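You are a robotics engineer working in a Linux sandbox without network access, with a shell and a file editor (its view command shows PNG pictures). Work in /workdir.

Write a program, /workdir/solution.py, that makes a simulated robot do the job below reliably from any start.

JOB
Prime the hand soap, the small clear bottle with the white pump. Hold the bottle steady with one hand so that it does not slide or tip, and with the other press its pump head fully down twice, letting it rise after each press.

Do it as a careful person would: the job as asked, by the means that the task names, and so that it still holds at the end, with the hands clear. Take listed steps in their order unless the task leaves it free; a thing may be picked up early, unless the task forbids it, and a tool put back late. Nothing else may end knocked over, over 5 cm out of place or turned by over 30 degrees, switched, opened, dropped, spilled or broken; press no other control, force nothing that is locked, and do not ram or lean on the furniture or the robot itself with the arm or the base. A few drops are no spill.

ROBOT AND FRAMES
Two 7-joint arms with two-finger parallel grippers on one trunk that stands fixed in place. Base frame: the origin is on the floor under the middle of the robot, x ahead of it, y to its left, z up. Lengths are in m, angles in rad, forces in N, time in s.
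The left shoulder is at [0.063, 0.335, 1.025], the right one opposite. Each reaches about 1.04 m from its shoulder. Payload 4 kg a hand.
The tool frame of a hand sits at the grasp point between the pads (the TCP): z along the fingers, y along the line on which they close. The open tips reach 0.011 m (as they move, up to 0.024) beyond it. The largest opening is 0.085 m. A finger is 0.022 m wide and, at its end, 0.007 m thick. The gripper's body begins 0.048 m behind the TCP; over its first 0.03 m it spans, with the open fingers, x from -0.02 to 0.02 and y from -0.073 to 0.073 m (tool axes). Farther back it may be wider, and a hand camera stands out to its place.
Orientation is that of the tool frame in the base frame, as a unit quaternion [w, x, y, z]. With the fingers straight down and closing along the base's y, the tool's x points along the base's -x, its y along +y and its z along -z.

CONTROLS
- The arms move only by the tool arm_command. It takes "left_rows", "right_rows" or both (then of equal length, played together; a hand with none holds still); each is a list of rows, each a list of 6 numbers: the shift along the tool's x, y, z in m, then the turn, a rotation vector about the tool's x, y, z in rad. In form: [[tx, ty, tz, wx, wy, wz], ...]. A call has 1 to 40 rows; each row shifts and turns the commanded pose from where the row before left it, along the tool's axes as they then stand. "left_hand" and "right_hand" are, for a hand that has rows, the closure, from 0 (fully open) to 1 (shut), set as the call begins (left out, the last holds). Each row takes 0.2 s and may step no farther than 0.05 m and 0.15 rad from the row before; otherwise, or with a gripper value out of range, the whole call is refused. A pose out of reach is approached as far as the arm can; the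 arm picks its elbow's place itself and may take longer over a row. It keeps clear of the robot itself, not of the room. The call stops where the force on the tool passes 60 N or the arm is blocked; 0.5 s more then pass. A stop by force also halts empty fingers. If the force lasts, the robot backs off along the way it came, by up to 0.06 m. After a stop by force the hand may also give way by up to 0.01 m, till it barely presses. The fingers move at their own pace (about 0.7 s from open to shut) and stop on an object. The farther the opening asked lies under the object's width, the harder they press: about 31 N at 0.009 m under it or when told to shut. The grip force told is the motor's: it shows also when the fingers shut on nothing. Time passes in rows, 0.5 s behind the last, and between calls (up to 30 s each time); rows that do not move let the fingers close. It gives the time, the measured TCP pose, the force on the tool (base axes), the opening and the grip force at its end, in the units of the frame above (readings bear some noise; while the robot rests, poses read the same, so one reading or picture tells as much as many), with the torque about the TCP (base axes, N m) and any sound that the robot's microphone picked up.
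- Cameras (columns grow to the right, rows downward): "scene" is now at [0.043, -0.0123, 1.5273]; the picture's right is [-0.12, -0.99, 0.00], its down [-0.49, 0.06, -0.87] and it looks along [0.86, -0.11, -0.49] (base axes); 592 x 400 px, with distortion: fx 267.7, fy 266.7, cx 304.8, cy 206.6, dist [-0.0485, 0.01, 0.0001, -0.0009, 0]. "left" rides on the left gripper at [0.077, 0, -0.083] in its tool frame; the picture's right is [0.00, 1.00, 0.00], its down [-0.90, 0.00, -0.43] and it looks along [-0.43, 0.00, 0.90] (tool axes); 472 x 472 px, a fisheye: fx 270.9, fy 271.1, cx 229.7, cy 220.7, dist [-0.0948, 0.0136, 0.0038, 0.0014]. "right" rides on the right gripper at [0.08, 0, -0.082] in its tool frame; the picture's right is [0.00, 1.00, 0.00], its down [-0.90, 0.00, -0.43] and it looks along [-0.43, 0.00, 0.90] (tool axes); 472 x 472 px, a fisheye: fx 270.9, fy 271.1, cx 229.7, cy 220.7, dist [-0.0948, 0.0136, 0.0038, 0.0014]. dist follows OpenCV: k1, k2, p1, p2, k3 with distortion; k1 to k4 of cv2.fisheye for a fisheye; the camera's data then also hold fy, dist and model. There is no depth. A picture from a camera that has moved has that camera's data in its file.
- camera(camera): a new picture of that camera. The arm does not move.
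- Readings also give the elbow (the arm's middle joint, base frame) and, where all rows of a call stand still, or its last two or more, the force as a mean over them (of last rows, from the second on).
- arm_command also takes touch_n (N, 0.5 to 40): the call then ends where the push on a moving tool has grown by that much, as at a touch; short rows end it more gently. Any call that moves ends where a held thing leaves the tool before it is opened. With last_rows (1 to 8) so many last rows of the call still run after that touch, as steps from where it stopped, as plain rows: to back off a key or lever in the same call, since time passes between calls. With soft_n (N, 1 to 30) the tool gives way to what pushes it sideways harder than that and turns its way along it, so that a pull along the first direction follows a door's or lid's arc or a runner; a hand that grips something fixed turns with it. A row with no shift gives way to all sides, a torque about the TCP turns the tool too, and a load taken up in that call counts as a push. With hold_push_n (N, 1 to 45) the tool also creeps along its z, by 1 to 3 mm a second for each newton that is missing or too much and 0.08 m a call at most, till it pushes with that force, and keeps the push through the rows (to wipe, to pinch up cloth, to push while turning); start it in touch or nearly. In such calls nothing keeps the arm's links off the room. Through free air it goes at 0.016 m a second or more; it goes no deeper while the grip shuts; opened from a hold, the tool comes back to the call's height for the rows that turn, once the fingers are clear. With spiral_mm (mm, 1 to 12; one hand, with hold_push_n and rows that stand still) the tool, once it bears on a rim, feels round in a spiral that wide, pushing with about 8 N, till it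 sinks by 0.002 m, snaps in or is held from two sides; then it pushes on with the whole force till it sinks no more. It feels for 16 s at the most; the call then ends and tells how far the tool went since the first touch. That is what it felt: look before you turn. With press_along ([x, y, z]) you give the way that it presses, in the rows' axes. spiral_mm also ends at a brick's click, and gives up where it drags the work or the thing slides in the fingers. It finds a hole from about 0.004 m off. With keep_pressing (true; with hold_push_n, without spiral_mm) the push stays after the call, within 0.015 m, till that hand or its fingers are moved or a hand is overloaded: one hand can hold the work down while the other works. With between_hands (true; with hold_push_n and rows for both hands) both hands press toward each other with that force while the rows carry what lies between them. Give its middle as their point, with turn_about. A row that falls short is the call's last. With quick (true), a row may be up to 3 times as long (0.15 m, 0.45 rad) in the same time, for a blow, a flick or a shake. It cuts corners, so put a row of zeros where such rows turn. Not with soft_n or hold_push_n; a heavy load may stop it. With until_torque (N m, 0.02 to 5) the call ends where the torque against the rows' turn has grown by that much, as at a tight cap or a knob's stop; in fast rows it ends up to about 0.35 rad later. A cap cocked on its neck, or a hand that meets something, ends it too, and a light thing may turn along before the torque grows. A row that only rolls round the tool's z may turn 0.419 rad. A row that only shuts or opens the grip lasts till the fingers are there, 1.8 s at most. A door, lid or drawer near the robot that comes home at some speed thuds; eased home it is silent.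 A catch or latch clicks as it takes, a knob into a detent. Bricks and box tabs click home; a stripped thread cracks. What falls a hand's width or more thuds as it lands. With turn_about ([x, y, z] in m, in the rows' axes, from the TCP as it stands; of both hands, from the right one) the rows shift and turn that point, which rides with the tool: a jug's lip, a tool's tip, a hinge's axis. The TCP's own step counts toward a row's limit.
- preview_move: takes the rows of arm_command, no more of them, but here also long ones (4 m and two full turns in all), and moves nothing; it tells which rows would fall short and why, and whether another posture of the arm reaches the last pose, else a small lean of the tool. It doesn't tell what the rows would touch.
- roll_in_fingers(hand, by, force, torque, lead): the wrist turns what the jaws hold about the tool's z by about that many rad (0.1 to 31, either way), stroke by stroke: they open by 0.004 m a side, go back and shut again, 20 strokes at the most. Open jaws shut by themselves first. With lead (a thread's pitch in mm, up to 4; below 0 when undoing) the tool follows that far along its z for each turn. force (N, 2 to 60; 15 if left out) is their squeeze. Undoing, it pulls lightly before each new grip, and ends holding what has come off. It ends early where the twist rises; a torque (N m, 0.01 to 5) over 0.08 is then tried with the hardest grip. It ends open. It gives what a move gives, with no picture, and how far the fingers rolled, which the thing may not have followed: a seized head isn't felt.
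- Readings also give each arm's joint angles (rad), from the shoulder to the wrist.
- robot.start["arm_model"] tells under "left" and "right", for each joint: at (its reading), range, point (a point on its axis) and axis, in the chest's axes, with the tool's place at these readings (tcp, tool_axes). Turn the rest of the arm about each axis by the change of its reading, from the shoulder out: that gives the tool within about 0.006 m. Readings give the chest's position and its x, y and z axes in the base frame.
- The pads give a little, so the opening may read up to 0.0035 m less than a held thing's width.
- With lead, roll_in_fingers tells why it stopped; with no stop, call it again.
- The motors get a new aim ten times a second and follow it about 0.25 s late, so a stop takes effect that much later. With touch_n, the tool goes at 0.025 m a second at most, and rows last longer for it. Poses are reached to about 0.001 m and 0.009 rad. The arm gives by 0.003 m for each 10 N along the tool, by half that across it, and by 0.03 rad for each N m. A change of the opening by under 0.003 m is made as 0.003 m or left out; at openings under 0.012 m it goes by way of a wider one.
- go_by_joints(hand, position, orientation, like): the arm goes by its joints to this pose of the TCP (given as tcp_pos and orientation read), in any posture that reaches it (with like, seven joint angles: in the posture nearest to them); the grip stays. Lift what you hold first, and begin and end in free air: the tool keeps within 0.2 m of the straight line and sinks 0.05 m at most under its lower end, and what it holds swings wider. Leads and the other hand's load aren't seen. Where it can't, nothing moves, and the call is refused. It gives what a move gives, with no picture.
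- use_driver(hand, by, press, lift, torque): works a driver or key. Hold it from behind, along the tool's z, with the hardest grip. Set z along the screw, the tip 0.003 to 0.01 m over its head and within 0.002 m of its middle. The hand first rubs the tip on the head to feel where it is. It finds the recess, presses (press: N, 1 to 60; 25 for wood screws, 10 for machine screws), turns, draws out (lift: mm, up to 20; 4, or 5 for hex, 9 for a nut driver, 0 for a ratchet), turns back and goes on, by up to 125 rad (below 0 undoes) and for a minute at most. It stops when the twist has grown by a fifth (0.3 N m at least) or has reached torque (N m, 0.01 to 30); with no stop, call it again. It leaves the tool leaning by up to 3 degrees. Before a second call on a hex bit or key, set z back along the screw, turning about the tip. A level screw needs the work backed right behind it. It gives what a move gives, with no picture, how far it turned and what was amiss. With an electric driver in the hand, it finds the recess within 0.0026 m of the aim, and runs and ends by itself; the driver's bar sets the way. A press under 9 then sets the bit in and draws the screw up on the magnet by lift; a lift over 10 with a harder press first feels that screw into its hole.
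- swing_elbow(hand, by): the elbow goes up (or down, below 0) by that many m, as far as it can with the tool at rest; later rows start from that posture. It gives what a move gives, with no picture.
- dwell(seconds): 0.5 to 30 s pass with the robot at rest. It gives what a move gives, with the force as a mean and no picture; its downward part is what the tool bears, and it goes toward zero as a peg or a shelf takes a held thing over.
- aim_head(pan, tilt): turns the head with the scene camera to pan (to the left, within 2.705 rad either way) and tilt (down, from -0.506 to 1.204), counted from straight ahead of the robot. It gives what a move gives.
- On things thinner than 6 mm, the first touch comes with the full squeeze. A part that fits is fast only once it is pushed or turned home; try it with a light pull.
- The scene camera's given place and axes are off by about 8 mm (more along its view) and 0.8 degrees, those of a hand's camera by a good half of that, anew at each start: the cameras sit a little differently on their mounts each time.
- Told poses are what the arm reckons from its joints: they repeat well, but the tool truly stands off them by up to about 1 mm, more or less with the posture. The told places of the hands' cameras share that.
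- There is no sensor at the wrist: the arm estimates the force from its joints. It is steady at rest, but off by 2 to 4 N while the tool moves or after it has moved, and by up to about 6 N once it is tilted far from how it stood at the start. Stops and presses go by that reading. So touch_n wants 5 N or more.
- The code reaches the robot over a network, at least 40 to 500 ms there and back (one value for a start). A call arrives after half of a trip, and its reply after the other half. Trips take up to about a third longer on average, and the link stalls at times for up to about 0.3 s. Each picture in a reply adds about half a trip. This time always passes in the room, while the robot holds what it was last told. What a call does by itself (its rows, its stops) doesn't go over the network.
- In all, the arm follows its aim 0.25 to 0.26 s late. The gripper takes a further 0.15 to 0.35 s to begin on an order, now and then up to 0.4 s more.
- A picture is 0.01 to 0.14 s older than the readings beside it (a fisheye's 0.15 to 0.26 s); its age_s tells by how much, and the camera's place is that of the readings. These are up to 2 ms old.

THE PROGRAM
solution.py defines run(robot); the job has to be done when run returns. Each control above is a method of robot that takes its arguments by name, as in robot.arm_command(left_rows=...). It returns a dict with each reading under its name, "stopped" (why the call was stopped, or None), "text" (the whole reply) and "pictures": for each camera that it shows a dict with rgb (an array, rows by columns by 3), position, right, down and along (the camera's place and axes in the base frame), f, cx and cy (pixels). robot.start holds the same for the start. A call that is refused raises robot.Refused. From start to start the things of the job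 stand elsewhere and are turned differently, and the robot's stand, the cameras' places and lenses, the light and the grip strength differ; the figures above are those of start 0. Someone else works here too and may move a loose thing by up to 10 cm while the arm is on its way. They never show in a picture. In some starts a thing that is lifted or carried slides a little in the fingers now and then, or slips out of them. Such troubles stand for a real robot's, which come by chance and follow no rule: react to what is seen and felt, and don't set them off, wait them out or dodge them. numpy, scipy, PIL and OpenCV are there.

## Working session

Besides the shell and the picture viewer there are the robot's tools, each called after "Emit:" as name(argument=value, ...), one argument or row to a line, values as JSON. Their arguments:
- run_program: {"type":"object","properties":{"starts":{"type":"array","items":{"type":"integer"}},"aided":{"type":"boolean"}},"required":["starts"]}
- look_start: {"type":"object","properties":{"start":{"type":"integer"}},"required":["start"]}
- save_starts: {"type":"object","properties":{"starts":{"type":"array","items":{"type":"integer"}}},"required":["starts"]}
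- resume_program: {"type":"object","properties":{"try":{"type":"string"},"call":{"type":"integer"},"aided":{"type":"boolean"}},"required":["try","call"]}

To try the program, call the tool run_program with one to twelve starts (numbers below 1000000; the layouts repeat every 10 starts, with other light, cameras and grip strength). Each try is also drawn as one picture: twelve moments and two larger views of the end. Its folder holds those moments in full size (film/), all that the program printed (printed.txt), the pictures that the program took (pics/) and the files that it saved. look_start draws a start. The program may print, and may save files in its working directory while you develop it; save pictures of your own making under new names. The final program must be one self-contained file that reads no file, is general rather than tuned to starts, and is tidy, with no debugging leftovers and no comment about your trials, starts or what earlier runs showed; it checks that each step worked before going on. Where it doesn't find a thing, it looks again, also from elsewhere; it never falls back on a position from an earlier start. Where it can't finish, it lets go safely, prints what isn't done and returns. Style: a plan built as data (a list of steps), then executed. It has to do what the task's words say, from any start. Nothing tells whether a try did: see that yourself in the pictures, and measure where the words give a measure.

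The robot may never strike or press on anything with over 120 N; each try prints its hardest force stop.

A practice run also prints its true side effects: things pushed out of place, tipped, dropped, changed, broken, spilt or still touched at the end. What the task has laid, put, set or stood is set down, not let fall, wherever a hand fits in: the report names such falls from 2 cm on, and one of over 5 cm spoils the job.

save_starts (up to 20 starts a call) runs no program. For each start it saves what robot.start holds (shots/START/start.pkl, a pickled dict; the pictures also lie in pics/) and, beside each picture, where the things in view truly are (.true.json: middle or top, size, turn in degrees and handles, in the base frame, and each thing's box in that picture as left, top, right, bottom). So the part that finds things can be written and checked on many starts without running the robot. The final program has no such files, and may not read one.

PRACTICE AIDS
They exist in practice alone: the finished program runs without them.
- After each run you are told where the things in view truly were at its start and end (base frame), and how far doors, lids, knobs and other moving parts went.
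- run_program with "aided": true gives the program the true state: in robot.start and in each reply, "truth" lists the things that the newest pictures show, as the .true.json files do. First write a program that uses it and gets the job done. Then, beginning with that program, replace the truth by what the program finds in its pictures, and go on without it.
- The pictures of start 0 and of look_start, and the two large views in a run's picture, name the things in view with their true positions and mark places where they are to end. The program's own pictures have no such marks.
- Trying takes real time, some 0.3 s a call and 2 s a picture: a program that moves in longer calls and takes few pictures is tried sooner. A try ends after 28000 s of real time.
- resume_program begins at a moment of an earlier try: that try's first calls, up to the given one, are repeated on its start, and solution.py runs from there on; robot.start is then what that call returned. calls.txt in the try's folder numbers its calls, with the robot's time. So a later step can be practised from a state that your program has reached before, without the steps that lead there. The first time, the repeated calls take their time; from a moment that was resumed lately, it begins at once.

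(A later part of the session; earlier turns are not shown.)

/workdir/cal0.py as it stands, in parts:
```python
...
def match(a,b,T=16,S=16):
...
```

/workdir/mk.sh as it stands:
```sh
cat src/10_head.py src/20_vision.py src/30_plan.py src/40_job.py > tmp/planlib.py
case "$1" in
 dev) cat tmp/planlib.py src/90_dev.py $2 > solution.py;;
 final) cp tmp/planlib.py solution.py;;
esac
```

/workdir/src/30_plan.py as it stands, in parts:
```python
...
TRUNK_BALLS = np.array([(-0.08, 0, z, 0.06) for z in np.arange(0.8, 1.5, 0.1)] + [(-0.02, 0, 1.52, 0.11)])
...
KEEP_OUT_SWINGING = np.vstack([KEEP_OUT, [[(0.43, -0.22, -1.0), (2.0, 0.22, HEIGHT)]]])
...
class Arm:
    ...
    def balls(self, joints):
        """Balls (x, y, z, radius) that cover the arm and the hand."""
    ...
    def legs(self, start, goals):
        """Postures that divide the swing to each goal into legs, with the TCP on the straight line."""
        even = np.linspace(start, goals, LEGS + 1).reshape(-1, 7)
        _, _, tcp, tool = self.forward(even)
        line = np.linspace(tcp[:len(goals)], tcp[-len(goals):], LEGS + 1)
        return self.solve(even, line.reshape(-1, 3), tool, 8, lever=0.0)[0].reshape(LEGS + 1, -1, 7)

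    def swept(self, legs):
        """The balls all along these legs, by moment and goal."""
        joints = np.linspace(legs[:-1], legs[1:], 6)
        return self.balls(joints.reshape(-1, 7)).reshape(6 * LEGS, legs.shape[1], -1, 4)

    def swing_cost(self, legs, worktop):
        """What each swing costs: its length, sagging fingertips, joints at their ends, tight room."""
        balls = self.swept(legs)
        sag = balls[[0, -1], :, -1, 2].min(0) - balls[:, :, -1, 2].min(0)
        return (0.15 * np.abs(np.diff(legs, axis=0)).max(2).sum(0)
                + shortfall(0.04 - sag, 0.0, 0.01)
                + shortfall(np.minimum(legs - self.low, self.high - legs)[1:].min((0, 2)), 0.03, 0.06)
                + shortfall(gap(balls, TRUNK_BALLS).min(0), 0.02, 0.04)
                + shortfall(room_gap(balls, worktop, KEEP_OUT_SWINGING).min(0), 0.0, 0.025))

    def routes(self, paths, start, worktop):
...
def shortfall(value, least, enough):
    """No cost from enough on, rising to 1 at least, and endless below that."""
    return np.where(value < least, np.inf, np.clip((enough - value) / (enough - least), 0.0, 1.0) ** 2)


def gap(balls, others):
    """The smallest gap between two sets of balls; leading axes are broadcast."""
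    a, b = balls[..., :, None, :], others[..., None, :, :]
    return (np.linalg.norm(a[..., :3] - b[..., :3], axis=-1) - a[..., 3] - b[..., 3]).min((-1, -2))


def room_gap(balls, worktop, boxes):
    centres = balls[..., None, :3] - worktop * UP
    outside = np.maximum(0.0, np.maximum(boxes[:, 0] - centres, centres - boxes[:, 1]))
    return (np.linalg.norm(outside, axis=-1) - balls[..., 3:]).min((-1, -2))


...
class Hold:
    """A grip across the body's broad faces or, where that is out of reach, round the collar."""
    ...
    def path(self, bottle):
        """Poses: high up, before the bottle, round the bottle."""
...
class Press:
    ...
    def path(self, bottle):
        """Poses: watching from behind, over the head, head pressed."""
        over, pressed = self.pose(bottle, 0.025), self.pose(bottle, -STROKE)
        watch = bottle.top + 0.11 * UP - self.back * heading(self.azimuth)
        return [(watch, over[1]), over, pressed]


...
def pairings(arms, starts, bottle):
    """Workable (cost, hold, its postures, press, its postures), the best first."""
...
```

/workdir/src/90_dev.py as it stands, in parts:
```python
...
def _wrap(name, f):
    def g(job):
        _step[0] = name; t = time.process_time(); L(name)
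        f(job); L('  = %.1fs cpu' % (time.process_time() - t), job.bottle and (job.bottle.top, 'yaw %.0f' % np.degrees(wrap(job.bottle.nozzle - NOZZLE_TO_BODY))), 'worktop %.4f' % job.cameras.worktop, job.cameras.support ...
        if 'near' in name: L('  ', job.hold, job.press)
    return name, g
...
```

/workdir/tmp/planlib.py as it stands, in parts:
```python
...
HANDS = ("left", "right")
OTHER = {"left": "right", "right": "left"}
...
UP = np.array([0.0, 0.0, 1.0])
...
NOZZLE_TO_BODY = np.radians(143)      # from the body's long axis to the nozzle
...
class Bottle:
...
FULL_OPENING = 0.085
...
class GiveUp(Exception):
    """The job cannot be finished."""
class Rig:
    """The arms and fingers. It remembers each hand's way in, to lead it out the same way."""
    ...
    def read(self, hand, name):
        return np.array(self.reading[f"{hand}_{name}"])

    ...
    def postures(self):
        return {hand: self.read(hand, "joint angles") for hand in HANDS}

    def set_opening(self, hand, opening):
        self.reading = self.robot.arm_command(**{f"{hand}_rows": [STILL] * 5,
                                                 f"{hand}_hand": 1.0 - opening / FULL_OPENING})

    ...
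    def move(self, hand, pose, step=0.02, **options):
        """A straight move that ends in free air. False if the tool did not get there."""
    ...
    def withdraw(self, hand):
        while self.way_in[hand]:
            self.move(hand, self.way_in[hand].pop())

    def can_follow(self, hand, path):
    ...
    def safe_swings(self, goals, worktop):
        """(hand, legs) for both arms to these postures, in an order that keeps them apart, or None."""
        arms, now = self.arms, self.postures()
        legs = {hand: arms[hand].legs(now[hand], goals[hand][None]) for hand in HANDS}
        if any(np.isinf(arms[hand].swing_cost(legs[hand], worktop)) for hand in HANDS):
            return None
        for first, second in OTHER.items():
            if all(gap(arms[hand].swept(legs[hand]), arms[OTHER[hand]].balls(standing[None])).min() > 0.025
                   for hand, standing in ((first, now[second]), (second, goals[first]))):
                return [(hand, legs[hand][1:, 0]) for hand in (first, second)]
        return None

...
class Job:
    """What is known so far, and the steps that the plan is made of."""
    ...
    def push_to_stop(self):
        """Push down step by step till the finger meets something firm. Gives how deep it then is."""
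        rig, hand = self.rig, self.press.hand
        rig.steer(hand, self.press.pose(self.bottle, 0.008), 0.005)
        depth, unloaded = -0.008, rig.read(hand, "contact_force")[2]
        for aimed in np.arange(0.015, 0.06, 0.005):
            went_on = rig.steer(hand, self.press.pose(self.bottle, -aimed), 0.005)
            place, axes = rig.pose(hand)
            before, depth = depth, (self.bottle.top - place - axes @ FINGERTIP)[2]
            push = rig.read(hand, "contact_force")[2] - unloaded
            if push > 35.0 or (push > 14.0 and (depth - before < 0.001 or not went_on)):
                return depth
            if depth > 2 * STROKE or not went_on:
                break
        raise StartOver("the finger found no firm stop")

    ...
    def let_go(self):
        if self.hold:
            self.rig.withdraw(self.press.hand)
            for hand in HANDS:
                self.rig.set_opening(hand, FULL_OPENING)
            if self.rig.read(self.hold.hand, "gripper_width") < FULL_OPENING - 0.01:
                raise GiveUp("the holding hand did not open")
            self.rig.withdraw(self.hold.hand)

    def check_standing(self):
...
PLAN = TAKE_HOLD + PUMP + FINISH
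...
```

```bash
cd /workdir; python - <<'EOF'
import pickle,cv2,numpy as np,json
ims=[]
for n in (0,1,4,6):
    s=pickle.load(open(f'shots/{n}/start.pkl','rb')); ims.append(s['pictures']['scene']['rgb'][:,:,::-1])
cv2.imwrite('tmp/a.png',np.vstack([np.hstack(ims[:2]),np.hstack(ims[2:])]))
EOF
```

```text
(no output)
```

View /workdir/tmp/a.png

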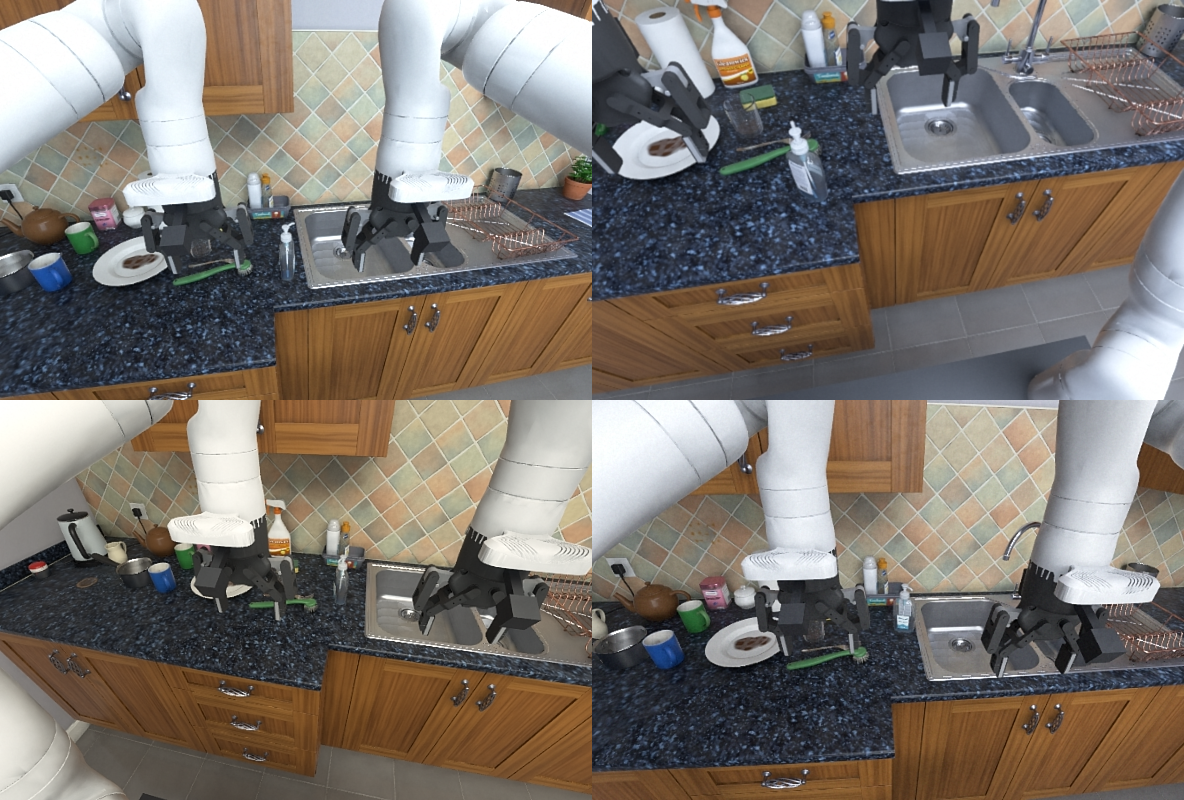

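```bash
cd /workdir; sh mk.sh dev; cat > summ.py <<'EOF'
import sys,re,glob
for d in sorted(glob.glob(f'runs/{sys.argv[1]}_*'),key=lambda d:int(d.split('start')[1])):
    L=open(d+'/log.txt').read().split('\n'); print('==',d,'refused',sum('REFUSED' in l for l in L),'stops',[l for l in L if re.match(r'\s+(arm|go_) \w+ t[\d.]+ (?!None)',l)][:3], 'short',sum('fall short' in l for l in L))
    step='';out={}
    line=''
    for l in L:
        if l and not l.startswith(' '): step=l; line+='\n   '+l[:12] if l.startswith(('find','measure','lower','grip','check','press the pump a first')) else ' /'
        m=re.match(r'\s+fit \[(.*?)\] yaw (\S+) \[(.*)\]',l)
        if m:
            p=[float(x)*1000 for x in m.group(1).split()]; line+=' (%.0f %.0f %.0f %s°|%s)'%(*p,m.group(2),' '.join(x[1:] for x in m.group(3).split()))
        if 'likeness' in l: line+=' L'+l.split()[-1]
        if 'Hold(' in l: line+=' '+re.sub(r'np.float64|hand=|on_body=|pitch=|back=|azimuth=|turn=|, cost=[^)]*','',re.sub(r'(\.\d\d)\d+',r'\1',l)).strip()
        m=re.match(r'\s+arm \w+ t\S+ \S+ \[(.*?)\] F \[(.*?)\] w (\S+) (\S+)',l)
        if m and step.startswith('press'): line+=' %.1f:%s'%(float(m.group(1).split()[2])*1000%100,m.group(2).split()[2])
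        if m and step.startswith('grip') and float(m.group(4))>1: line+=' w%s %sN'%(m.group(3),m.group(4))
    print(line.lstrip('\n'))
EOF
```

```text
(no output)
```

Emit:
run_program(
  starts=[30,31,32,33,34,35,36,37,38,39],
)

```text
start 30: the program ran to its end; ended at 112 s after 73 calls; force stops 0; side effects: none; picture: runs/006_start30/film.png
truly, at the start (base frame, m): hand soap bottle middle [0.693, -0.042, 0.99], turned 170.0 degrees; hand soap pump middle [0.697, -0.047, 1.087], slid to -0.0 (shut 0.0, open 0.01)
truly, at the end (base frame, m): hand soap bottle middle [0.693, -0.043, 0.99], turned 170.0 degrees; hand soap pump middle [0.697, -0.047, 1.087], slid to -0.0 (shut 0.0, open 0.01); dish brush middle [0.71, 0.195, 0.93], turned -82.0 degrees; fork middle [0.775, 0.195, 0.921], turned -87.0 degrees
truly, parts that move: hand soap pump slides from 0 (shut) to 10 (open) mm: -0 at the start, -0 to 10.5 on the way, -0 at the end; cutlery drawer slides from 0 (shut) to 420 (open) mm: 0 at the start, 0 to 0 on the way, 0 at the end; flip top turns from 0 (shut) to 150 (open) degrees: -0 at the start, -0 to -0 on the way, -0 at the end
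The pump was pressed fully down twice, and the bottle stands free.

start 31: the program ran to its end; ended at 127 s after 71 calls; force stops 0; side effects: none; picture: runs/006_start31/film.png
truly, at the start (base frame, m): hand soap bottle middle [0.538, 0.096, 0.99], turned -130.0 degrees; hand soap pump middle [0.544, 0.097, 1.087], slid to -0.0 (shut 0.0, open 0.01)
truly, at the end (base frame, m): hand soap bottle middle [0.538, 0.096, 0.99], turned -130.0 degrees; hand soap pump middle [0.544, 0.098, 1.087], slid to -0.0 (shut 0.0, open 0.01); dish brush middle [0.66, 0.195, 0.93], turned -82.0 degrees; fork middle [0.725, 0.195, 0.921], turned -87.0 degrees; tumbler middle [0.8, 0.265, 0.956], turned -90.0 degrees
truly, parts that move: hand soap pump slides from 0 (shut) to 10 (open) mm: -0 at the start, -0 to 10.5 on the way, -0 at the end; cutlery drawer slides from 0 (shut) to 420 (open) mm: 0 at the start, 0 to 0 on the way, 0 at the end
The pump was pressed fully down twice, and the bottle stands free.

start 32: the program ran to its end; ended at 106 s after 71 calls; force stops 0; side effects: none; picture: runs/006_start32/film.png
truly, at the start (base frame, m): hand soap bottle middle [0.651, -0.039, 0.99], turned 29.0 degrees; hand soap pump middle [0.645, -0.038, 1.087], slid to -0.0 (shut 0.0, open 0.01)
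truly, at the end (base frame, m): hand soap bottle middle [0.651, -0.04, 0.99], turned 28.0 degrees; hand soap pump middle [0.645, -0.039, 1.087], slid to -0.0 (shut 0.0, open 0.01); dish brush middle [0.71, 0.195, 0.93], turned -82.0 degrees; fork middle [0.775, 0.195, 0.921], turned -87.0 degrees; tumbler middle [0.85, 0.265, 0.956], turned -90.0 degrees
truly, parts that move: hand soap pump slides from 0 (shut) to 10 (open) mm: -0 at the start, -0 to 10.5 on the way, -0 at the end; cutlery drawer slides from 0 (shut) to 420 (open) mm: 0 at the start, 0 to 0 on the way, 0 at the end; flip top turns from 0 (shut) to 150 (open) degrees: -0 at the start, -0 to -0 on the way, -0 at the end
The pump was pressed fully down twice, and the bottle stands free.

start 33: the program ran to its end; ended at 111 s after 71 calls; force stops 0; side effects: none; picture: runs/006_start33/film.png
truly, at the start (base frame, m): hand soap bottle middle [0.601, 0.062, 0.99], turned 155.0 degrees; hand soap pump middle [0.604, 0.056, 1.087], slid to -0.0 (shut 0.0, open 0.01)
truly, at the end (base frame, m): hand soap bottle middle [0.601, 0.062, 0.99], turned 155.0 degrees; hand soap pump middle [0.604, 0.056, 1.087], slid to -0.0 (shut 0.0, open 0.01); dish brush middle [0.71, 0.195, 0.93], turned -82.0 degrees; fork middle [0.775, 0.195, 0.921], turned -87.0 degrees
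truly, parts that move: hand soap pump slides from 0 (shut) to 10 (open) mm: -0 at the start, -0 to 10.5 on the way, -0 at the end; cutlery drawer slides from 0 (shut) to 420 (open) mm: 0 at the start, 0 to 0 on the way, 0 at the end
The pump was pressed fully down twice, and the bottle stands free.

start 34: the program ran to its end; ended at 112 s after 73 calls; force stops 0; side effects: none; picture: runs/006_start34/film.png
truly, at the start (base frame, m): hand soap bottle middle [0.85, 0.051, 0.99], turned 15.0 degrees; hand soap pump middle [0.844, 0.053, 1.087], slid to -0.0 (shut 0.0, open 0.01)
truly, at the end (base frame, m): hand soap bottle middle [0.85, 0.051, 0.99], turned 15.0 degrees; hand soap pump middle [0.845, 0.053, 1.087], slid to -0.0 (shut 0.0, open 0.01); dish brush middle [0.76, 0.245, 0.93], turned -82.0 degrees; fork middle [0.825, 0.245, 0.921], turned -87.0 degrees; tumbler middle [0.9, 0.315, 0.956], turned -90.0 degrees; sponge middle [1.03, 0.3, 0.926]; sterilising fluid cap middle [1.139, 0.116, 1.093], turned -2.0 degrees; flip top middle [1.146, 0.066, 1.095], turned to -0.0 degrees (shut 0.0, open 150.0); spray bottle trigger middle [1.145, 0.406, 1.135], turned to -0.0 degrees (shut 0.0, open 20.0); sterilising fluid bottle middle [1.139, 0.116, 0.997], turned -2.0 degrees; dinner plate middle [0.865, 0.52, 0.922], turned -90.0 degrees
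truly, parts that move: hand soap pump slides from 0 (shut) to 10 (open) mm: -0 at the start, -0 to 10.5 on the way, -0 at the end; flip top turns from 0 (shut) to 150 (open) degrees: -0 at the start, -0 to -0 on the way, -0 at the end; spray bottle trigger turns from 0 (shut) to 20 (open) degrees: -0 at the start, -0 to -0 on the way, -0 at the end; cutlery drawer slides from 0 (shut) to 420 (open) mm: 0 at the start, 0 to 0 on the way, 0 at the end; big bowl plug knob slides from 0 (shut) to 7 (open) mm: 0 at the start, 0 to 0 on the way, 0 at the end
The pump was pressed fully down twice, and the bottle stands free.

start 35: the program ran to its end; ended at 115 s after 71 calls; force stops 0; side effects: none; picture: runs/006_start35/film.png
truly, at the start (base frame, m): hand soap bottle middle [0.634, -0.033, 0.99], turned -138.0 degrees; hand soap pump middle [0.64, -0.033, 1.087], slid to -0.0 (shut 0.0, open 0.01)
truly, at the end (base frame, m): hand soap bottle middle [0.635, -0.034, 0.99], turned -138.0 degrees; hand soap pump middle [0.641, -0.034, 1.087], slid to -0.0 (shut 0.0, open 0.01); dish brush middle [0.71, 0.195, 0.93], turned -82.0 degrees; fork middle [0.775, 0.195, 0.921], turned -87.0 degrees; tumbler middle [0.85, 0.265, 0.956], turned -90.0 degrees
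truly, parts that move: hand soap pump slides from 0 (shut) to 10 (open) mm: -0 at the start, -0 to 10.5 on the way, -0 at the end; cutlery drawer slides from 0 (shut) to 420 (open) mm: 0 at the start, 0 to 0 on the way, 0 at the end
The pump was pressed fully down twice, and the bottle stands free.

start 36: the program ran to its end; ended at 119 s after 74 calls; force stops 0; side effects: none; picture: runs/006_start36/film.png
truly, at the start (base frame, m): hand soap bottle middle [0.874, -0.104, 0.99], turned 74.0 degrees; hand soap pump middle [0.869, -0.108, 1.087], slid to -0.0 (shut 0.0, open 0.01)
truly, at the end (base frame, m): hand soap bottle middle [0.875, -0.104, 0.99], turned 73.0 degrees; hand soap pump middle [0.87, -0.108, 1.087], slid to -0.0 (shut 0.0, open 0.01); dish brush middle [0.71, 0.145, 0.93], turned -82.0 degrees; fork middle [0.775, 0.145, 0.921], turned -87.0 degrees; flip top middle [1.096, -0.035, 1.095], turned to -0.0 degrees (shut 0.0, open 150.0); sterilising fluid cap middle [1.089, 0.015, 1.093], turned -2.0 degrees; tumbler middle [0.85, 0.215, 0.956], turned -90.0 degrees; washing-up liquid bottle middle [1.096, -0.035, 1.001], turned -18.0 degrees; swivel spout middle [0.975, -0.574, 1.194], turned to -61.5 degrees (shut -62.0, open 0.0); sterilising fluid bottle middle [1.089, 0.015, 0.997], turned -2.0 degrees; grey plastic tub middle [1.089, -0.038, 0.941], turned -92.0 degrees; sponge middle [0.98, 0.2, 0.926]
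truly, parts that move: hand soap pump slides from 0 (shut) to 10 (open) mm: -0 at the start, -0 to 10.5 on the way, -0 at the end; flip top turns from 0 (shut) to 150 (open) degrees: -0 at the start, -0 to -0 on the way, -0 at the end; swivel spout turns from -62 (shut) to 0 (open) degrees: -61.5 at the start, -61.5 to -61.5 on the way, -61.5 at the end; hot tap lever turns from 0 (shut) to 85 (open) degrees: 0 at the start, 0 to 0 on the way, 0 at the end
The pump was pressed fully down twice, and the bottle stands free.

start 37: the program ran to its end; ended at 130 s after 71 calls; force stops 0; side effects: none; picture: runs/006_start37/film.png
truly, at the start (base frame, m): hand soap bottle middle [0.604, 0.091, 0.99], turned 72.0 degrees; hand soap pump middle [0.599, 0.087, 1.087], slid to -0.0 (shut 0.0, open 0.01)
truly, at the end (base frame, m): hand soap bottle middle [0.605, 0.091, 0.99], turned 72.0 degrees; hand soap pump middle [0.6, 0.088, 1.087], slid to -0.0 (shut 0.0, open 0.01); dish brush middle [0.71, 0.195, 0.93], turned -82.0 degrees; fork middle [0.775, 0.195, 0.921], turned -87.0 degrees; tumbler middle [0.85, 0.265, 0.956], turned -90.0 degrees
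truly, parts that move: hand soap pump slides from 0 (shut) to 10 (open) mm: -0 at the start, -0 to 10.5 on the way, -0 at the end; cutlery drawer slides from 0 (shut) to 420 (open) mm: 0 at the start, 0 to 0 on the way, 0 at the end
The pump was pressed fully down twice, and the bottle stands free.

start 38: the program ran to its end; ended at 112 s after 72 calls; force stops 0; side effects: none; picture: runs/006_start38/film.png
truly, at the start (base frame, m): hand soap bottle middle [0.691, -0.045, 0.99], turned 105.0 degrees; hand soap pump middle [0.689, -0.051, 1.087], slid to -0.0 (shut 0.0, open 0.01)
truly, at the end (base frame, m): hand soap bottle middle [0.691, -0.045, 0.99], turned 105.0 degrees; hand soap pump middle [0.688, -0.051, 1.087], slid to -0.0 (shut 0.0, open 0.01); dish brush middle [0.71, 0.145, 0.93], turned -82.0 degrees; fork middle [0.775, 0.145, 0.921], turned -87.0 degrees; tumbler middle [0.85, 0.215, 0.956], turned -90.0 degrees; sponge middle [0.98, 0.2, 0.926]
truly, parts that move: hand soap pump slides from 0 (shut) to 10 (open) mm: -0 at the start, -0 to 10.5 on the way, -0 at the end; cutlery drawer slides from 0 (shut) to 420 (open) mm: 0 at the start, 0 to 0 on the way, 0 at the end; flip top turns from 0 (shut) to 150 (open) degrees: -0 at the start, -0 to -0 on the way, -0 at the end
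The pump was pressed fully down twice, and the bottle stands free.

start 39: the program ran to its end; ended at 135 s after 71 calls; force stops 0; side effects: none; picture: runs/006_start39/film.png
truly, at the start (base frame, m): hand soap bottle middle [0.622, 0.087, 0.99], turned 100.0 degrees; hand soap pump middle [0.619, 0.081, 1.087], slid to -0.0 (shut 0.0, open 0.01)
truly, at the end (base frame, m): hand soap bottle middle [0.622, 0.087, 0.99], turned 101.0 degrees; hand soap pump middle [0.62, 0.081, 1.087], slid to -0.0 (shut 0.0, open 0.01); dish brush middle [0.71, 0.195, 0.93], turned -82.0 degrees; fork middle [0.775, 0.195, 0.921], turned -87.0 degrees; tumbler middle [0.85, 0.265, 0.956], turned -90.0 degrees; cutlery drawer middle [0.639, 0.281, 0.774], slid to 0.0 (shut 0.0, open 0.42); dinner plate middle [0.815, 0.47, 0.922], turned -90.0 degrees
truly, parts that move: hand soap pump slides from 0 (shut) to 10 (open) mm: -0 at the start, -0 to 10.5 on the way, -0 at the end; cutlery drawer slides from 0 (shut) to 420 (open) mm: 0 at the start, 0 to 0 on the way, 0 at the end
The pump was pressed fully down twice, and the bottle stands free.
```

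```bash
cd /workdir; python summ.py 006
```

```text
== runs/006_start30 refused 0 stops [] short 0
   find the bot (691 -43 1096 171.3°|.45 .68 .67) / Hold('left', True, 3.14, 0.12, 0.11) Press('right', (1.10), 0.9, 0.11)) /
   measure the  (691 -44 1096 171.1°|.63 .66)
   lower the ho (692 -44 1095 171.1°|.59 .65) (692 -43 1094 171.3°|.5 .65) (692 -43 1094 171.9°|.37 .64) / (692 -44 1093 172.9°|.35 .63) (691 -44 1093 172.7°|.31 .62)
   grip the bot w0.0456 43.2N (692 -45 1093 172.2°|.32 .63) /
   press the pu 29.0:3.3 13.5:10.6 10.9:12.9 8.7:15.4 8.5:21.0 L0.14 / L1.00 / 28.9:4.0 13.7:11.0 10.8:13.0 8.6:15.9 8.5:20.9 L0.12 / L1.00 /
   check that t (692 -44 1095 170.9°|.62 .65)
== runs/006_start31 refused 0 stops [] short 0
   find the bot (538 97 1094 -129.7°|.63 .66 .65) / Hold('right', True, 3.14, 0.2, 0.05) Press('left', (-0.91), 0.9, 0.11)) /
   measure the  (538 97 1095 -129.6°|.65 .62)
   lower the ho (538 97 1095 -129.2°|.65 .62) (538 97 1094 -129.0°|.64 .62) (538 96 1094 -128.9°|.43 .62) / (538 96 1094 -129.3°|.38 .63) (538 96 1094 -128.5°|.42 .62)
   grip the bot w0.0457 27.5N (538 96 1094 -128.9°|.43 .62) /
   press the pu 29.0:0.6 11.9:10.2 8.6:12.0 8.4:18.2 L0.27 / L1.00 / 28.2:0.1 11.8:9.5 8.6:12.5 8.5:18.5 L0.27 / L1.00 /
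   check that t (537 97 1095 -129.7°|.62 .64)
== runs/006_start32 refused 0 stops [] short 0
   find the bot (652 -40 1093 28.7°|.5 .64 .68) / Hold('right', True, 0.0, 0.2, 0.05) Press('left', (-1.01), 0.9, 0.11)) /
   measure the  (652 -40 1094 29.0°|.66 .54)
   lower the ho (652 -40 1093 28.9°|.67 .53) (652 -40 1093 28.4°|.65 .53) (652 -40 1093 28.6°|.6 .54) / (652 -40 1092 28.4°|.54 .54) (652 -41 1093 27.3°|.43 .54)
   grip the bot w0.0456 20.8N (653 -42 1092 29.2°|.43 .54) /
   press the pu 27.1:1.6 13.0:11.0 10.2:12.3 9.4:16.7 L0.18 / L1.00 / 26.9:1.3 12.8:12.4 10.2:15.5 9.2:19.6 L0.17 / L1.00 /
   check that t (652 -40 1093 28.3°|.52 .66)
== runs/006_start33 refused 0 stops [] short 0
   find the bot (599 62 1094 155.5°|.57 .59 .69) / Hold('left', True, 3.14, 0.33, 0.05) Press('right', (1.53), 0.65, 0.13)) /
   measure the  (599 62 1095 155.1°|.63 .55)
   lower the ho (599 62 1095 155.2°|.64 .55) (599 62 1094 155.5°|.63 .55) (599 63 1093 156.7°|.57 .54) / (599 62 1093 156.3°|.52 .54) (599 62 1093 156.1°|.45 .57)
   grip the bot w0.0456 24.6N (599 62 1093 156.4°|.46 .59) /
   press the pu 26.0:-2.8 10.4:7.5 7.5:10.2 6.5:15.4 L0.12 / L1.00 / 25.7:-1.9 10.2:7.4 7.3:9.5 6.5:14.8 L0.12 / L1.00 /
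   check that t (599 62 1095 154.9°|.63 .54)
== runs/006_start34 refused 0 stops [] short 0
   find the bot (850 52 1096 15.9°|.5 .65 .56) / Hold('right', True, 0.0, 0.12, 0.11) Press('left', (-1.01), 0.25, 0.17)) /
   measure the  (849 51 1094 14.7°|.66 .35)
   lower the ho (850 51 1094 15.2°|.62 .35) (850 51 1094 14.4°|.54 .34) (849 51 1094 14.3°|.26 .34) L1.00 / (850 51 1093 14.8°|.32 .34) L1.00 (849 51 1094 15.5°|.37 .35) L0.98
   grip the bot w0.0454 40.3N (850 50 1093 15.6°|.36 .33) L0.99 /
   press the pu 18.5:-1.4 4.2:8.1 2.0:10.3 99.8:13.3 99.6:16.7 L0.10 / L1.00 / 18.3:-1.4 4.5:6.6 2.2:8.6 99.8:11.1 99.6:15.6 L0.11 / L1.00 /
   check that t (850 51 1094 14.5°|.44 .66)
== runs/006_start35 refused 0 stops [] short 0
   find the bot (633 -34 1093 -138.1°|.48 .64 .66) / Hold('right', True, 3.14, 0.2, 0.05) Press('left', (-1.02), 0.9, 0.11)) /
   measure the  (634 -33 1093 -137.7°|.67 .55)
   lower the ho (634 -33 1092 -137.0°|.65 .55) (634 -34 1092 -137.0°|.63 .55) (634 -34 1092 -136.9°|.51 .54) / (634 -34 1091 -136.9°|.42 .55) (634 -34 1091 -137.4°|.41 .55)
   grip the bot w0.0455 41.9N (635 -35 1091 -138.0°|.43 .54) /
   press the pu 25.8:2.0 11.9:11.9 9.8:12.2 8.9:17.4 L0.12 / L0.99 / 25.3:0.6 11.7:11.1 9.1:14.8 9.0:18.0 L0.10 / L0.99 /
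   check that t (635 -34 1092 -138.3°|.54 .66)
== runs/006_start36 refused 0 stops [] short 0
   find the bot (875 -106 1089 74.8°|.41 .44 .49) / Hold('right', True, -0.08, 0.12, 0.11) Press('left', (-0.49), 0.45, 0.15)) /
   measure the  (875 -104 1090 73.7°|.63 .46)
   lower the ho (875 -104 1091 74.0°|.59 .47) (875 -104 1090 74.4°|.56 .48) (875 -104 1090 73.6°|.21 .48) / (875 -104 1090 75.4°|.22 .51) (875 -104 1090 73.9°|.22 .55)
   grip the bot w0.0467 40.2N (876 -105 1090 74.0°|.23 .56) /
   press the pu 18.8:-1.0 7.0:6.0 4.2:8.0 2.2:9.1 1.9:12.6 1.7:17.6 L0.24 / L0.99 / 18.7:-0.6 6.8:7.4 4.5:9.2 2.4:11.6 2.0:14.4 L0.24 / L0.99 /
   check that t (876 -104 1091 72.5°|.46 .62)
== runs/006_start37 refused 0 stops [] short 0
   find the bot (604 92 1094 72.8°|.62 .68 .64) / Hold('right', True, 0.0, 0.2, 0.11) Press('left', (-0.64), 0.9, 0.11)) /
   measure the  (606 92 1092 71.6°|.61 .57)
   lower the ho (606 92 1093 71.2°|.6 .55) (605 91 1093 70.8°|.55 .59) (605 91 1093 71.4°|.46 .61) / (605 91 1093 70.8°|.47 .61) (605 90 1093 69.3°|.3 .58)
   grip the bot w0.0455 21.8N (606 91 1093 68.7°|.29 .57) /
   press the pu 25.8:0.8 11.6:10.7 8.7:14.1 8.6:19.7 L0.23 / L0.98 / 25.9:0.1 11.3:10.3 8.5:14.1 8.4:19.6 L0.20 / L0.99 /
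   check that t (606 92 1093 71.4°|.58 .62)
== runs/006_start38 refused 0 stops [] short 0
   find the bot (689 -45 1096 106.5°|.45 .6 .66) / Hold('left', True, 3.14, 0.2, 0.11) Press('right', (0.65), 0.9, 0.11)) /
   measure the  (691 -45 1093 105.5°|.55 .61)
   lower the ho (691 -45 1093 106.0°|.5 .6) (691 -45 1093 105.9°|.48 .61) (691 -45 1093 105.7°|.43 .62) / (691 -45 1092 106.3°|.37 .61) (691 -44 1092 107.5°|.27 .58)
   grip the bot w0.0456 34.6N (690 -45 1092 107.2°|.27 .59) /
   press the pu 26.1:1.9 12.5:10.4 9.7:13.0 8.5:17.3 8.4:20.7 L0.36 / L1.00 / 26.3:1.9 12.1:10.7 9.4:12.7 8.8:16.5 L0.36 / L1.00 /
   check that t (690 -45 1093 105.8°|.55 .61)
== runs/006_start39 refused 0 stops [] short 0
   find the bot (622 87 1094 100.5°|.59 .62 .65) / Hold('left', True, 3.14, 0.2, 0.11) Press('right', (0.87), 0.9, 0.11)) /
   measure the  (622 87 1093 100.8°|.55 .6)
   lower the ho (622 86 1093 101.0°|.52 .59) (622 86 1093 101.2°|.48 .6) (623 87 1093 100.9°|.44 .6) / (623 87 1092 100.7°|.4 .59) (622 87 1092 101.6°|.34 .58)
   grip the bot w0.0455 18.2N (623 87 1092 102.3°|.34 .58) /
   press the pu 26.7:-1.3 12.4:8.4 9.9:11.7 9.3:15.1 L0.04 / L1.00 / 26.6:-0.5 12.3:6.8 9.8:11.3 9.3:14.0 L0.04 / L1.00 /
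   check that t (623 87 1093 101.3°|.55 .59)
```

View /workdir/runs/006_start33/film.png

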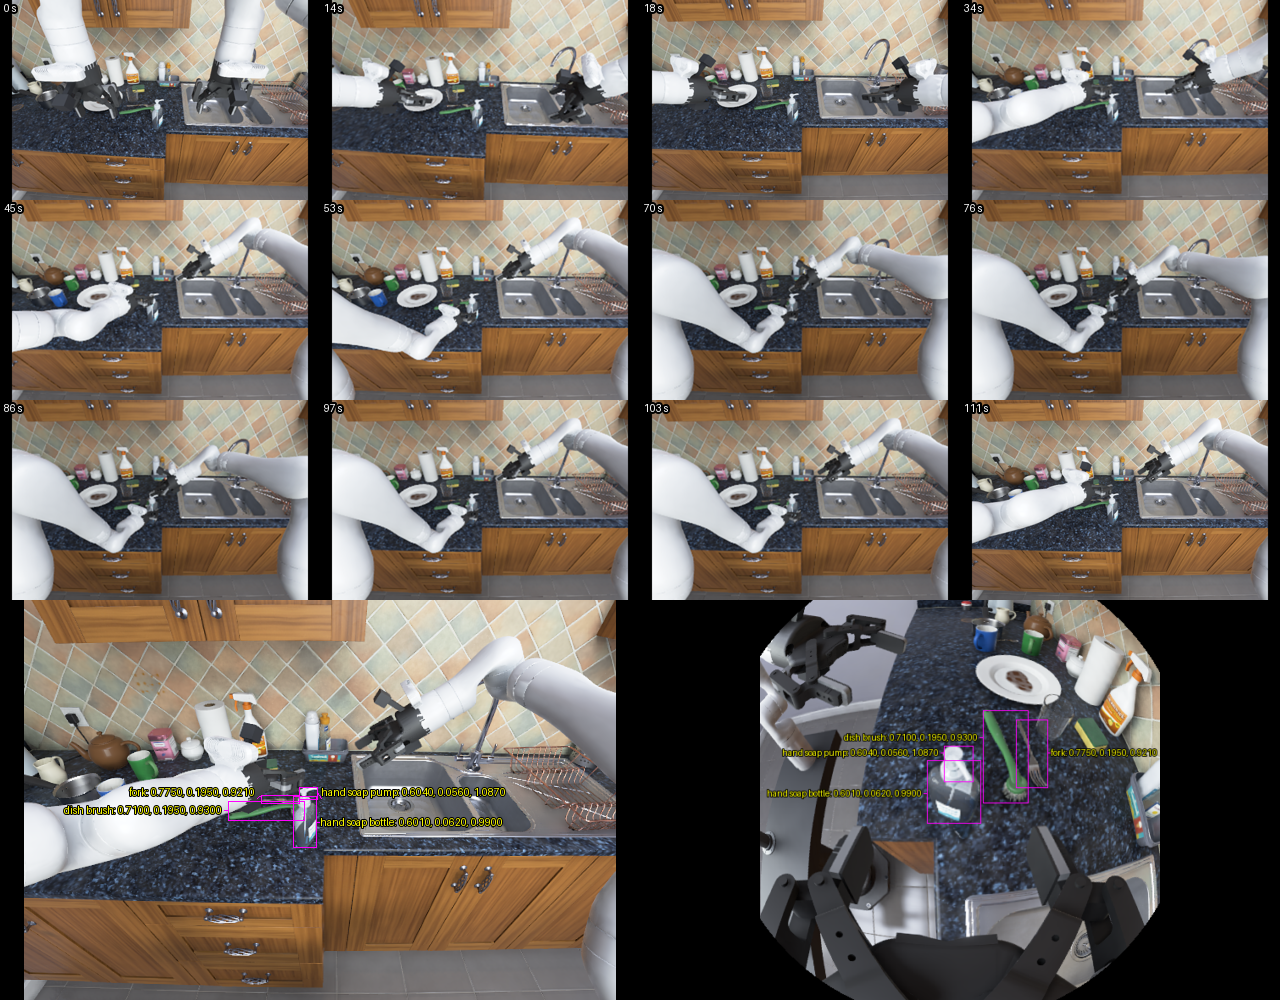

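```bash
cd /workdir; python - <<'EOF'
p='src/30_plan.py'; s=open(p).read()
s=s.replace('''                + shortfall(gap(balls, TRUNK_BALLS).min(0), 0.02, 0.04)
                + shortfall(room_gap(balls, worktop, KEEP_OUT_SWINGING).min(0), 0.0, 0.025))
''','''                + narrowing(gap(balls, TRUNK_BALLS), 0.02, 0.04)
                + narrowing(room_gap(balls, worktop, KEEP_OUT_SWINGING), 0.0, 0.025))
''')
s=s.replace('''def gap(balls, others):''','''def narrowing(gaps, least, enough):
    """The shortfall of the tightest gap along a move. One that starts too tight just may not shrink."""
    return shortfall(gaps.min(0), np.minimum(least, gaps[0] - 0.002), enough)


def gap(balls, others):''')
open(p,'w').write(s)
p='src/40_job.py'; s=open(p).read()
s=s.replace('''        for first, second in OTHER.items():
            if all(gap(arms[hand].swept(legs[hand]), arms[OTHER[hand]].balls(standing[None])).min() > 0.025
                   for hand, standing in ((first, now[second]), (second, goals[first]))):
''','''        for first, second in OTHER.items():
            gaps = [gap(arms[hand].swept(legs[hand]), arms[OTHER[hand]].balls(standing[None]))
                    for hand, standing in ((first, now[second]), (second, goals[first]))]
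            if np.isfinite(narrowing(np.hstack(gaps), 0.025, 0.05)).all():
''')
s=s.replace('''        while self.way_in[hand]:
            self.move(hand, self.way_in[hand].pop())
''','''        """Lead the hand out the way it came. False if it did not get back."""
        arrived = True
        while self.way_in[hand]:
            arrived = self.move(hand, self.way_in[hand].pop())
        return arrived
''')
s=s.replace("depth - before < 0.001 or","depth - before < 0.0005 or")
s=s.replace('''        if self.hold:
            self.rig.withdraw(self.press.hand)
            for hand in HANDS:
                self.rig.set_opening(hand, FULL_OPENING)
            if self.rig.read(self.hold.hand, "gripper_width") < FULL_OPENING - 0.01:
                raise GiveUp("the holding hand did not open")
            self.rig.withdraw(self.hold.hand)
''','''        if not self.hold:
            return
        lifted = self.rig.withdraw(self.press.hand)
        for hand in HANDS:
            self.rig.set_opening(hand, FULL_OPENING)
        if self.rig.read(self.hold.hand, "gripper_width") < FULL_OPENING - 0.01:
            raise GiveUp("the holding hand did not open")
        if not (self.rig.withdraw(self.hold.hand) and lifted):
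            raise GiveUp("a hand did not get clear")
''')
open(p,'w').write(s)
EOF
sh mk.sh; cat > tgrid.py <<'EOF'
import os; os.environ['OMP_NUM_THREADS']='1'; os.environ['OPENBLAS_NUM_THREADS']='1'
import sys,pickle,time; sys.path.insert(0,'tmp')
from planlib import *
from multiprocessing import Pool
s=pickle.load(open('shots/0/start.pkl','rb'))
class R: start=s
rig=Rig(R)
rig.reading=dict(s,**{h+'_joint angles':[-0.28,-0.42,-0.01,1.95,-0.77,0.97,1.] for h in HANDS})
def f(a):
    x,y,yaw=a; b=Bottle(np.array([x,y,1.095]),np.radians(yaw)+NOZZLE_TO_BODY)
    for i,(c,h,hj,p,pj) in enumerate(pairings(rig.arms,rig.postures(),b)):
        if rig.safe_swings({h.hand:hj[0],p.hand:pj[0]},.91): return (h.hand[0].upper() if h.on_body else 'c')+'%.1f'%c+(' ' if i==0 else '*')
    return ' --- '
if __name__=='__main__':
  with Pool(2) as p:
    for x in eval(sys.argv[1]):
        for y in eval(sys.argv[2]):
            print(x,y,'\t',''.join(p.map(f,[(x,y,a) for a in range(-67,91,22)])),flush=True)
EOF
timeout 570 python tgrid.py "(0.46,0.55,0.65,0.75,0.85,0.95)" "(-0.13,0.0,0.1,0.19)"
```

```text
0.46 -0.13 	 R0.8 L2.0 L1.7 L2.5 c5.1 L2.9 L0.5 L0.5 
0.46 0.0 	 R0.5 R2.4 R3.1 L2.1 L2.8 L2.9 L0.5 L0.5 
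0.46 0.1 	 R0.5 R2.3 c5.1 R2.4 R1.9 R2.6 L0.8 L0.5 
0.46 0.19 	 R0.5 R2.9 c5.1 c5.1 R1.9 R1.5 R1.2 R0.6 
0.55 -0.13 	 L0.7 L1.3 L1.2 L2.1 c5.1 R2.6 R0.6 L0.5 
0.55 0.0 	 L0.6 L2.2 L2.2 L1.5 R2.1 R2.5 R0.7 R0.5 
0.55 0.1 	 L0.6 L2.6 c5.1 R2.1 R1.4 R1.4 R0.7 R0.5 
0.55 0.19 	 L0.7 L1.8 c5.1 R3.0 R1.5 R1.0 R0.7 R0.5 
0.65 -0.13 	 L0.5 L0.8 L1.1 R2.0 R2.1 R1.1 R0.7 L0.6 
0.65 0.0 	 L0.5 L1.0 L1.4 L1.6 R1.4 R1.1 R0.6 R0.6 
0.65 0.1 	 L0.6 L1.0 L1.9 L1.8 R1.1 R0.8 R0.6 R0.5 
0.65 0.19 	 L0.8 L0.9 L2.3 L2.5 R1.4 R0.8 R0.7 R0.6 
0.75 -0.13 	 L0.6 L1.0 L1.3 R1.9 R1.4 R0.9 R0.8 R2.0 
0.75 0.0 	 L0.7 L1.0 L1.1 L1.8 R1.2 R1.0 R0.7 R1.3 
0.75 0.1 	 c5.2 L2.2 L1.3 L1.7 R1.3 R1.0 R0.6 R1.1 
0.75 0.19 	 c5.3 c5.3 c5.3 c5.3 c5.3 c5.3 c5.3 c5.3 
0.85 -0.13 	 L1.8 L1.4 L1.7 R3.0 R1.7 R1.2 R1.2 c5.4 
0.85 0.0 	 c5.5 L1.3 L1.4 L2.7 R1.5 R1.0 R1.3 c5.5 
0.85 0.1 	 c5.4 c5.4 c5.4 R4.1 R1.7 R1.3 R1.3 c5.4 
0.85 0.19 	 c5.6 c5.6 c5.6 c5.6 c5.6 c5.6 c5.6 c5.6 
0.95 -0.13 	 c6.6 L3.1 L3.0 c6.6 R3.8 R2.1 c6.6 c6.6 
0.95 0.0 	 c6.9 c6.9 L2.6 c6.9 R2.7 R2.6 c6.9 c6.9 
0.95 0.1 	 c7.2 c7.2 c7.2 c7.2 R3.3 R2.9 c7.2 c7.2 
0.95 0.19 	 c8.9 c8.9 c8.9 c8.9 c8.9 c8.9 c8.9 c8.9 
```

```bash
cd /workdir; cat > src/91_shift.py <<'EOF'

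# ---- dev fixture: displace the bottle behind the program's back
_SH = {(.693,-.042):(.07,.05,20), (.538,.096):(-.04,.08,0), (.651,-.039):(0,.09,-20), (.601,.062):(.015,0,0), (.85,.051):(.08,0,0),
       (.634,-.033):(.006,-.006,0), (.874,-.104):(-.04,.09,-10), (.604,.091):(-.09,0,-30), (.691,-.045):(.09,0,20), (.622,.087):(0,-.04,0)}
def _shift(job):
    rig, H, b = job.rig, job.hold.hand, job.bottle
    dx, dy, da = _SH[min(_SH, key=lambda k: np.linalg.norm(b.top[:2] - k))]
    here = rig.aim[H]
    grip = job.hold.path(b)[2]; new = job.hold.path(Bottle(b.top + [dx, dy, 0], b.nozzle + np.radians(da)))[2]
    def back(p): a = p[1][:, 2] * [1, 1, 0]; return p[0] - 0.11 * a / np.linalg.norm(a) + 0.04 * UP, p[1]
    rig.move(H, grip, 0.01); rig.set_opening(H, job.hold.width - 0.008)
    for p in ((grip[0] + 0.01 * UP, grip[1]), (new[0] + 0.01 * UP, new[1]), new): rig.move(H, p, 0.007)
    rig.set_opening(H, 0.085)
    for p in (back(new), back(grip), here): rig.move(H, p, 0.02)
    print('FIXTURE shifted', dx, dy, da)
_names = [n for n, _ in PLAN]
PLAN.insert(_names.index('reach round the bottle'), ('fixture', _shift))
PLAN.insert(_names.index('reach round the bottle') + 1, _wrap('fixture look', Job.keep_in_sight))
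_execute = execute
def execute(job, steps):
    class S(list):
        def __setitem__(s, k, v): list.__setitem__(s, k, [x for x in v if not x[0].startswith('fixture')])
    _execute(job, S(steps))
EOF
sh mk.sh dev src/91_shift.py
```

```text
(no output)
```

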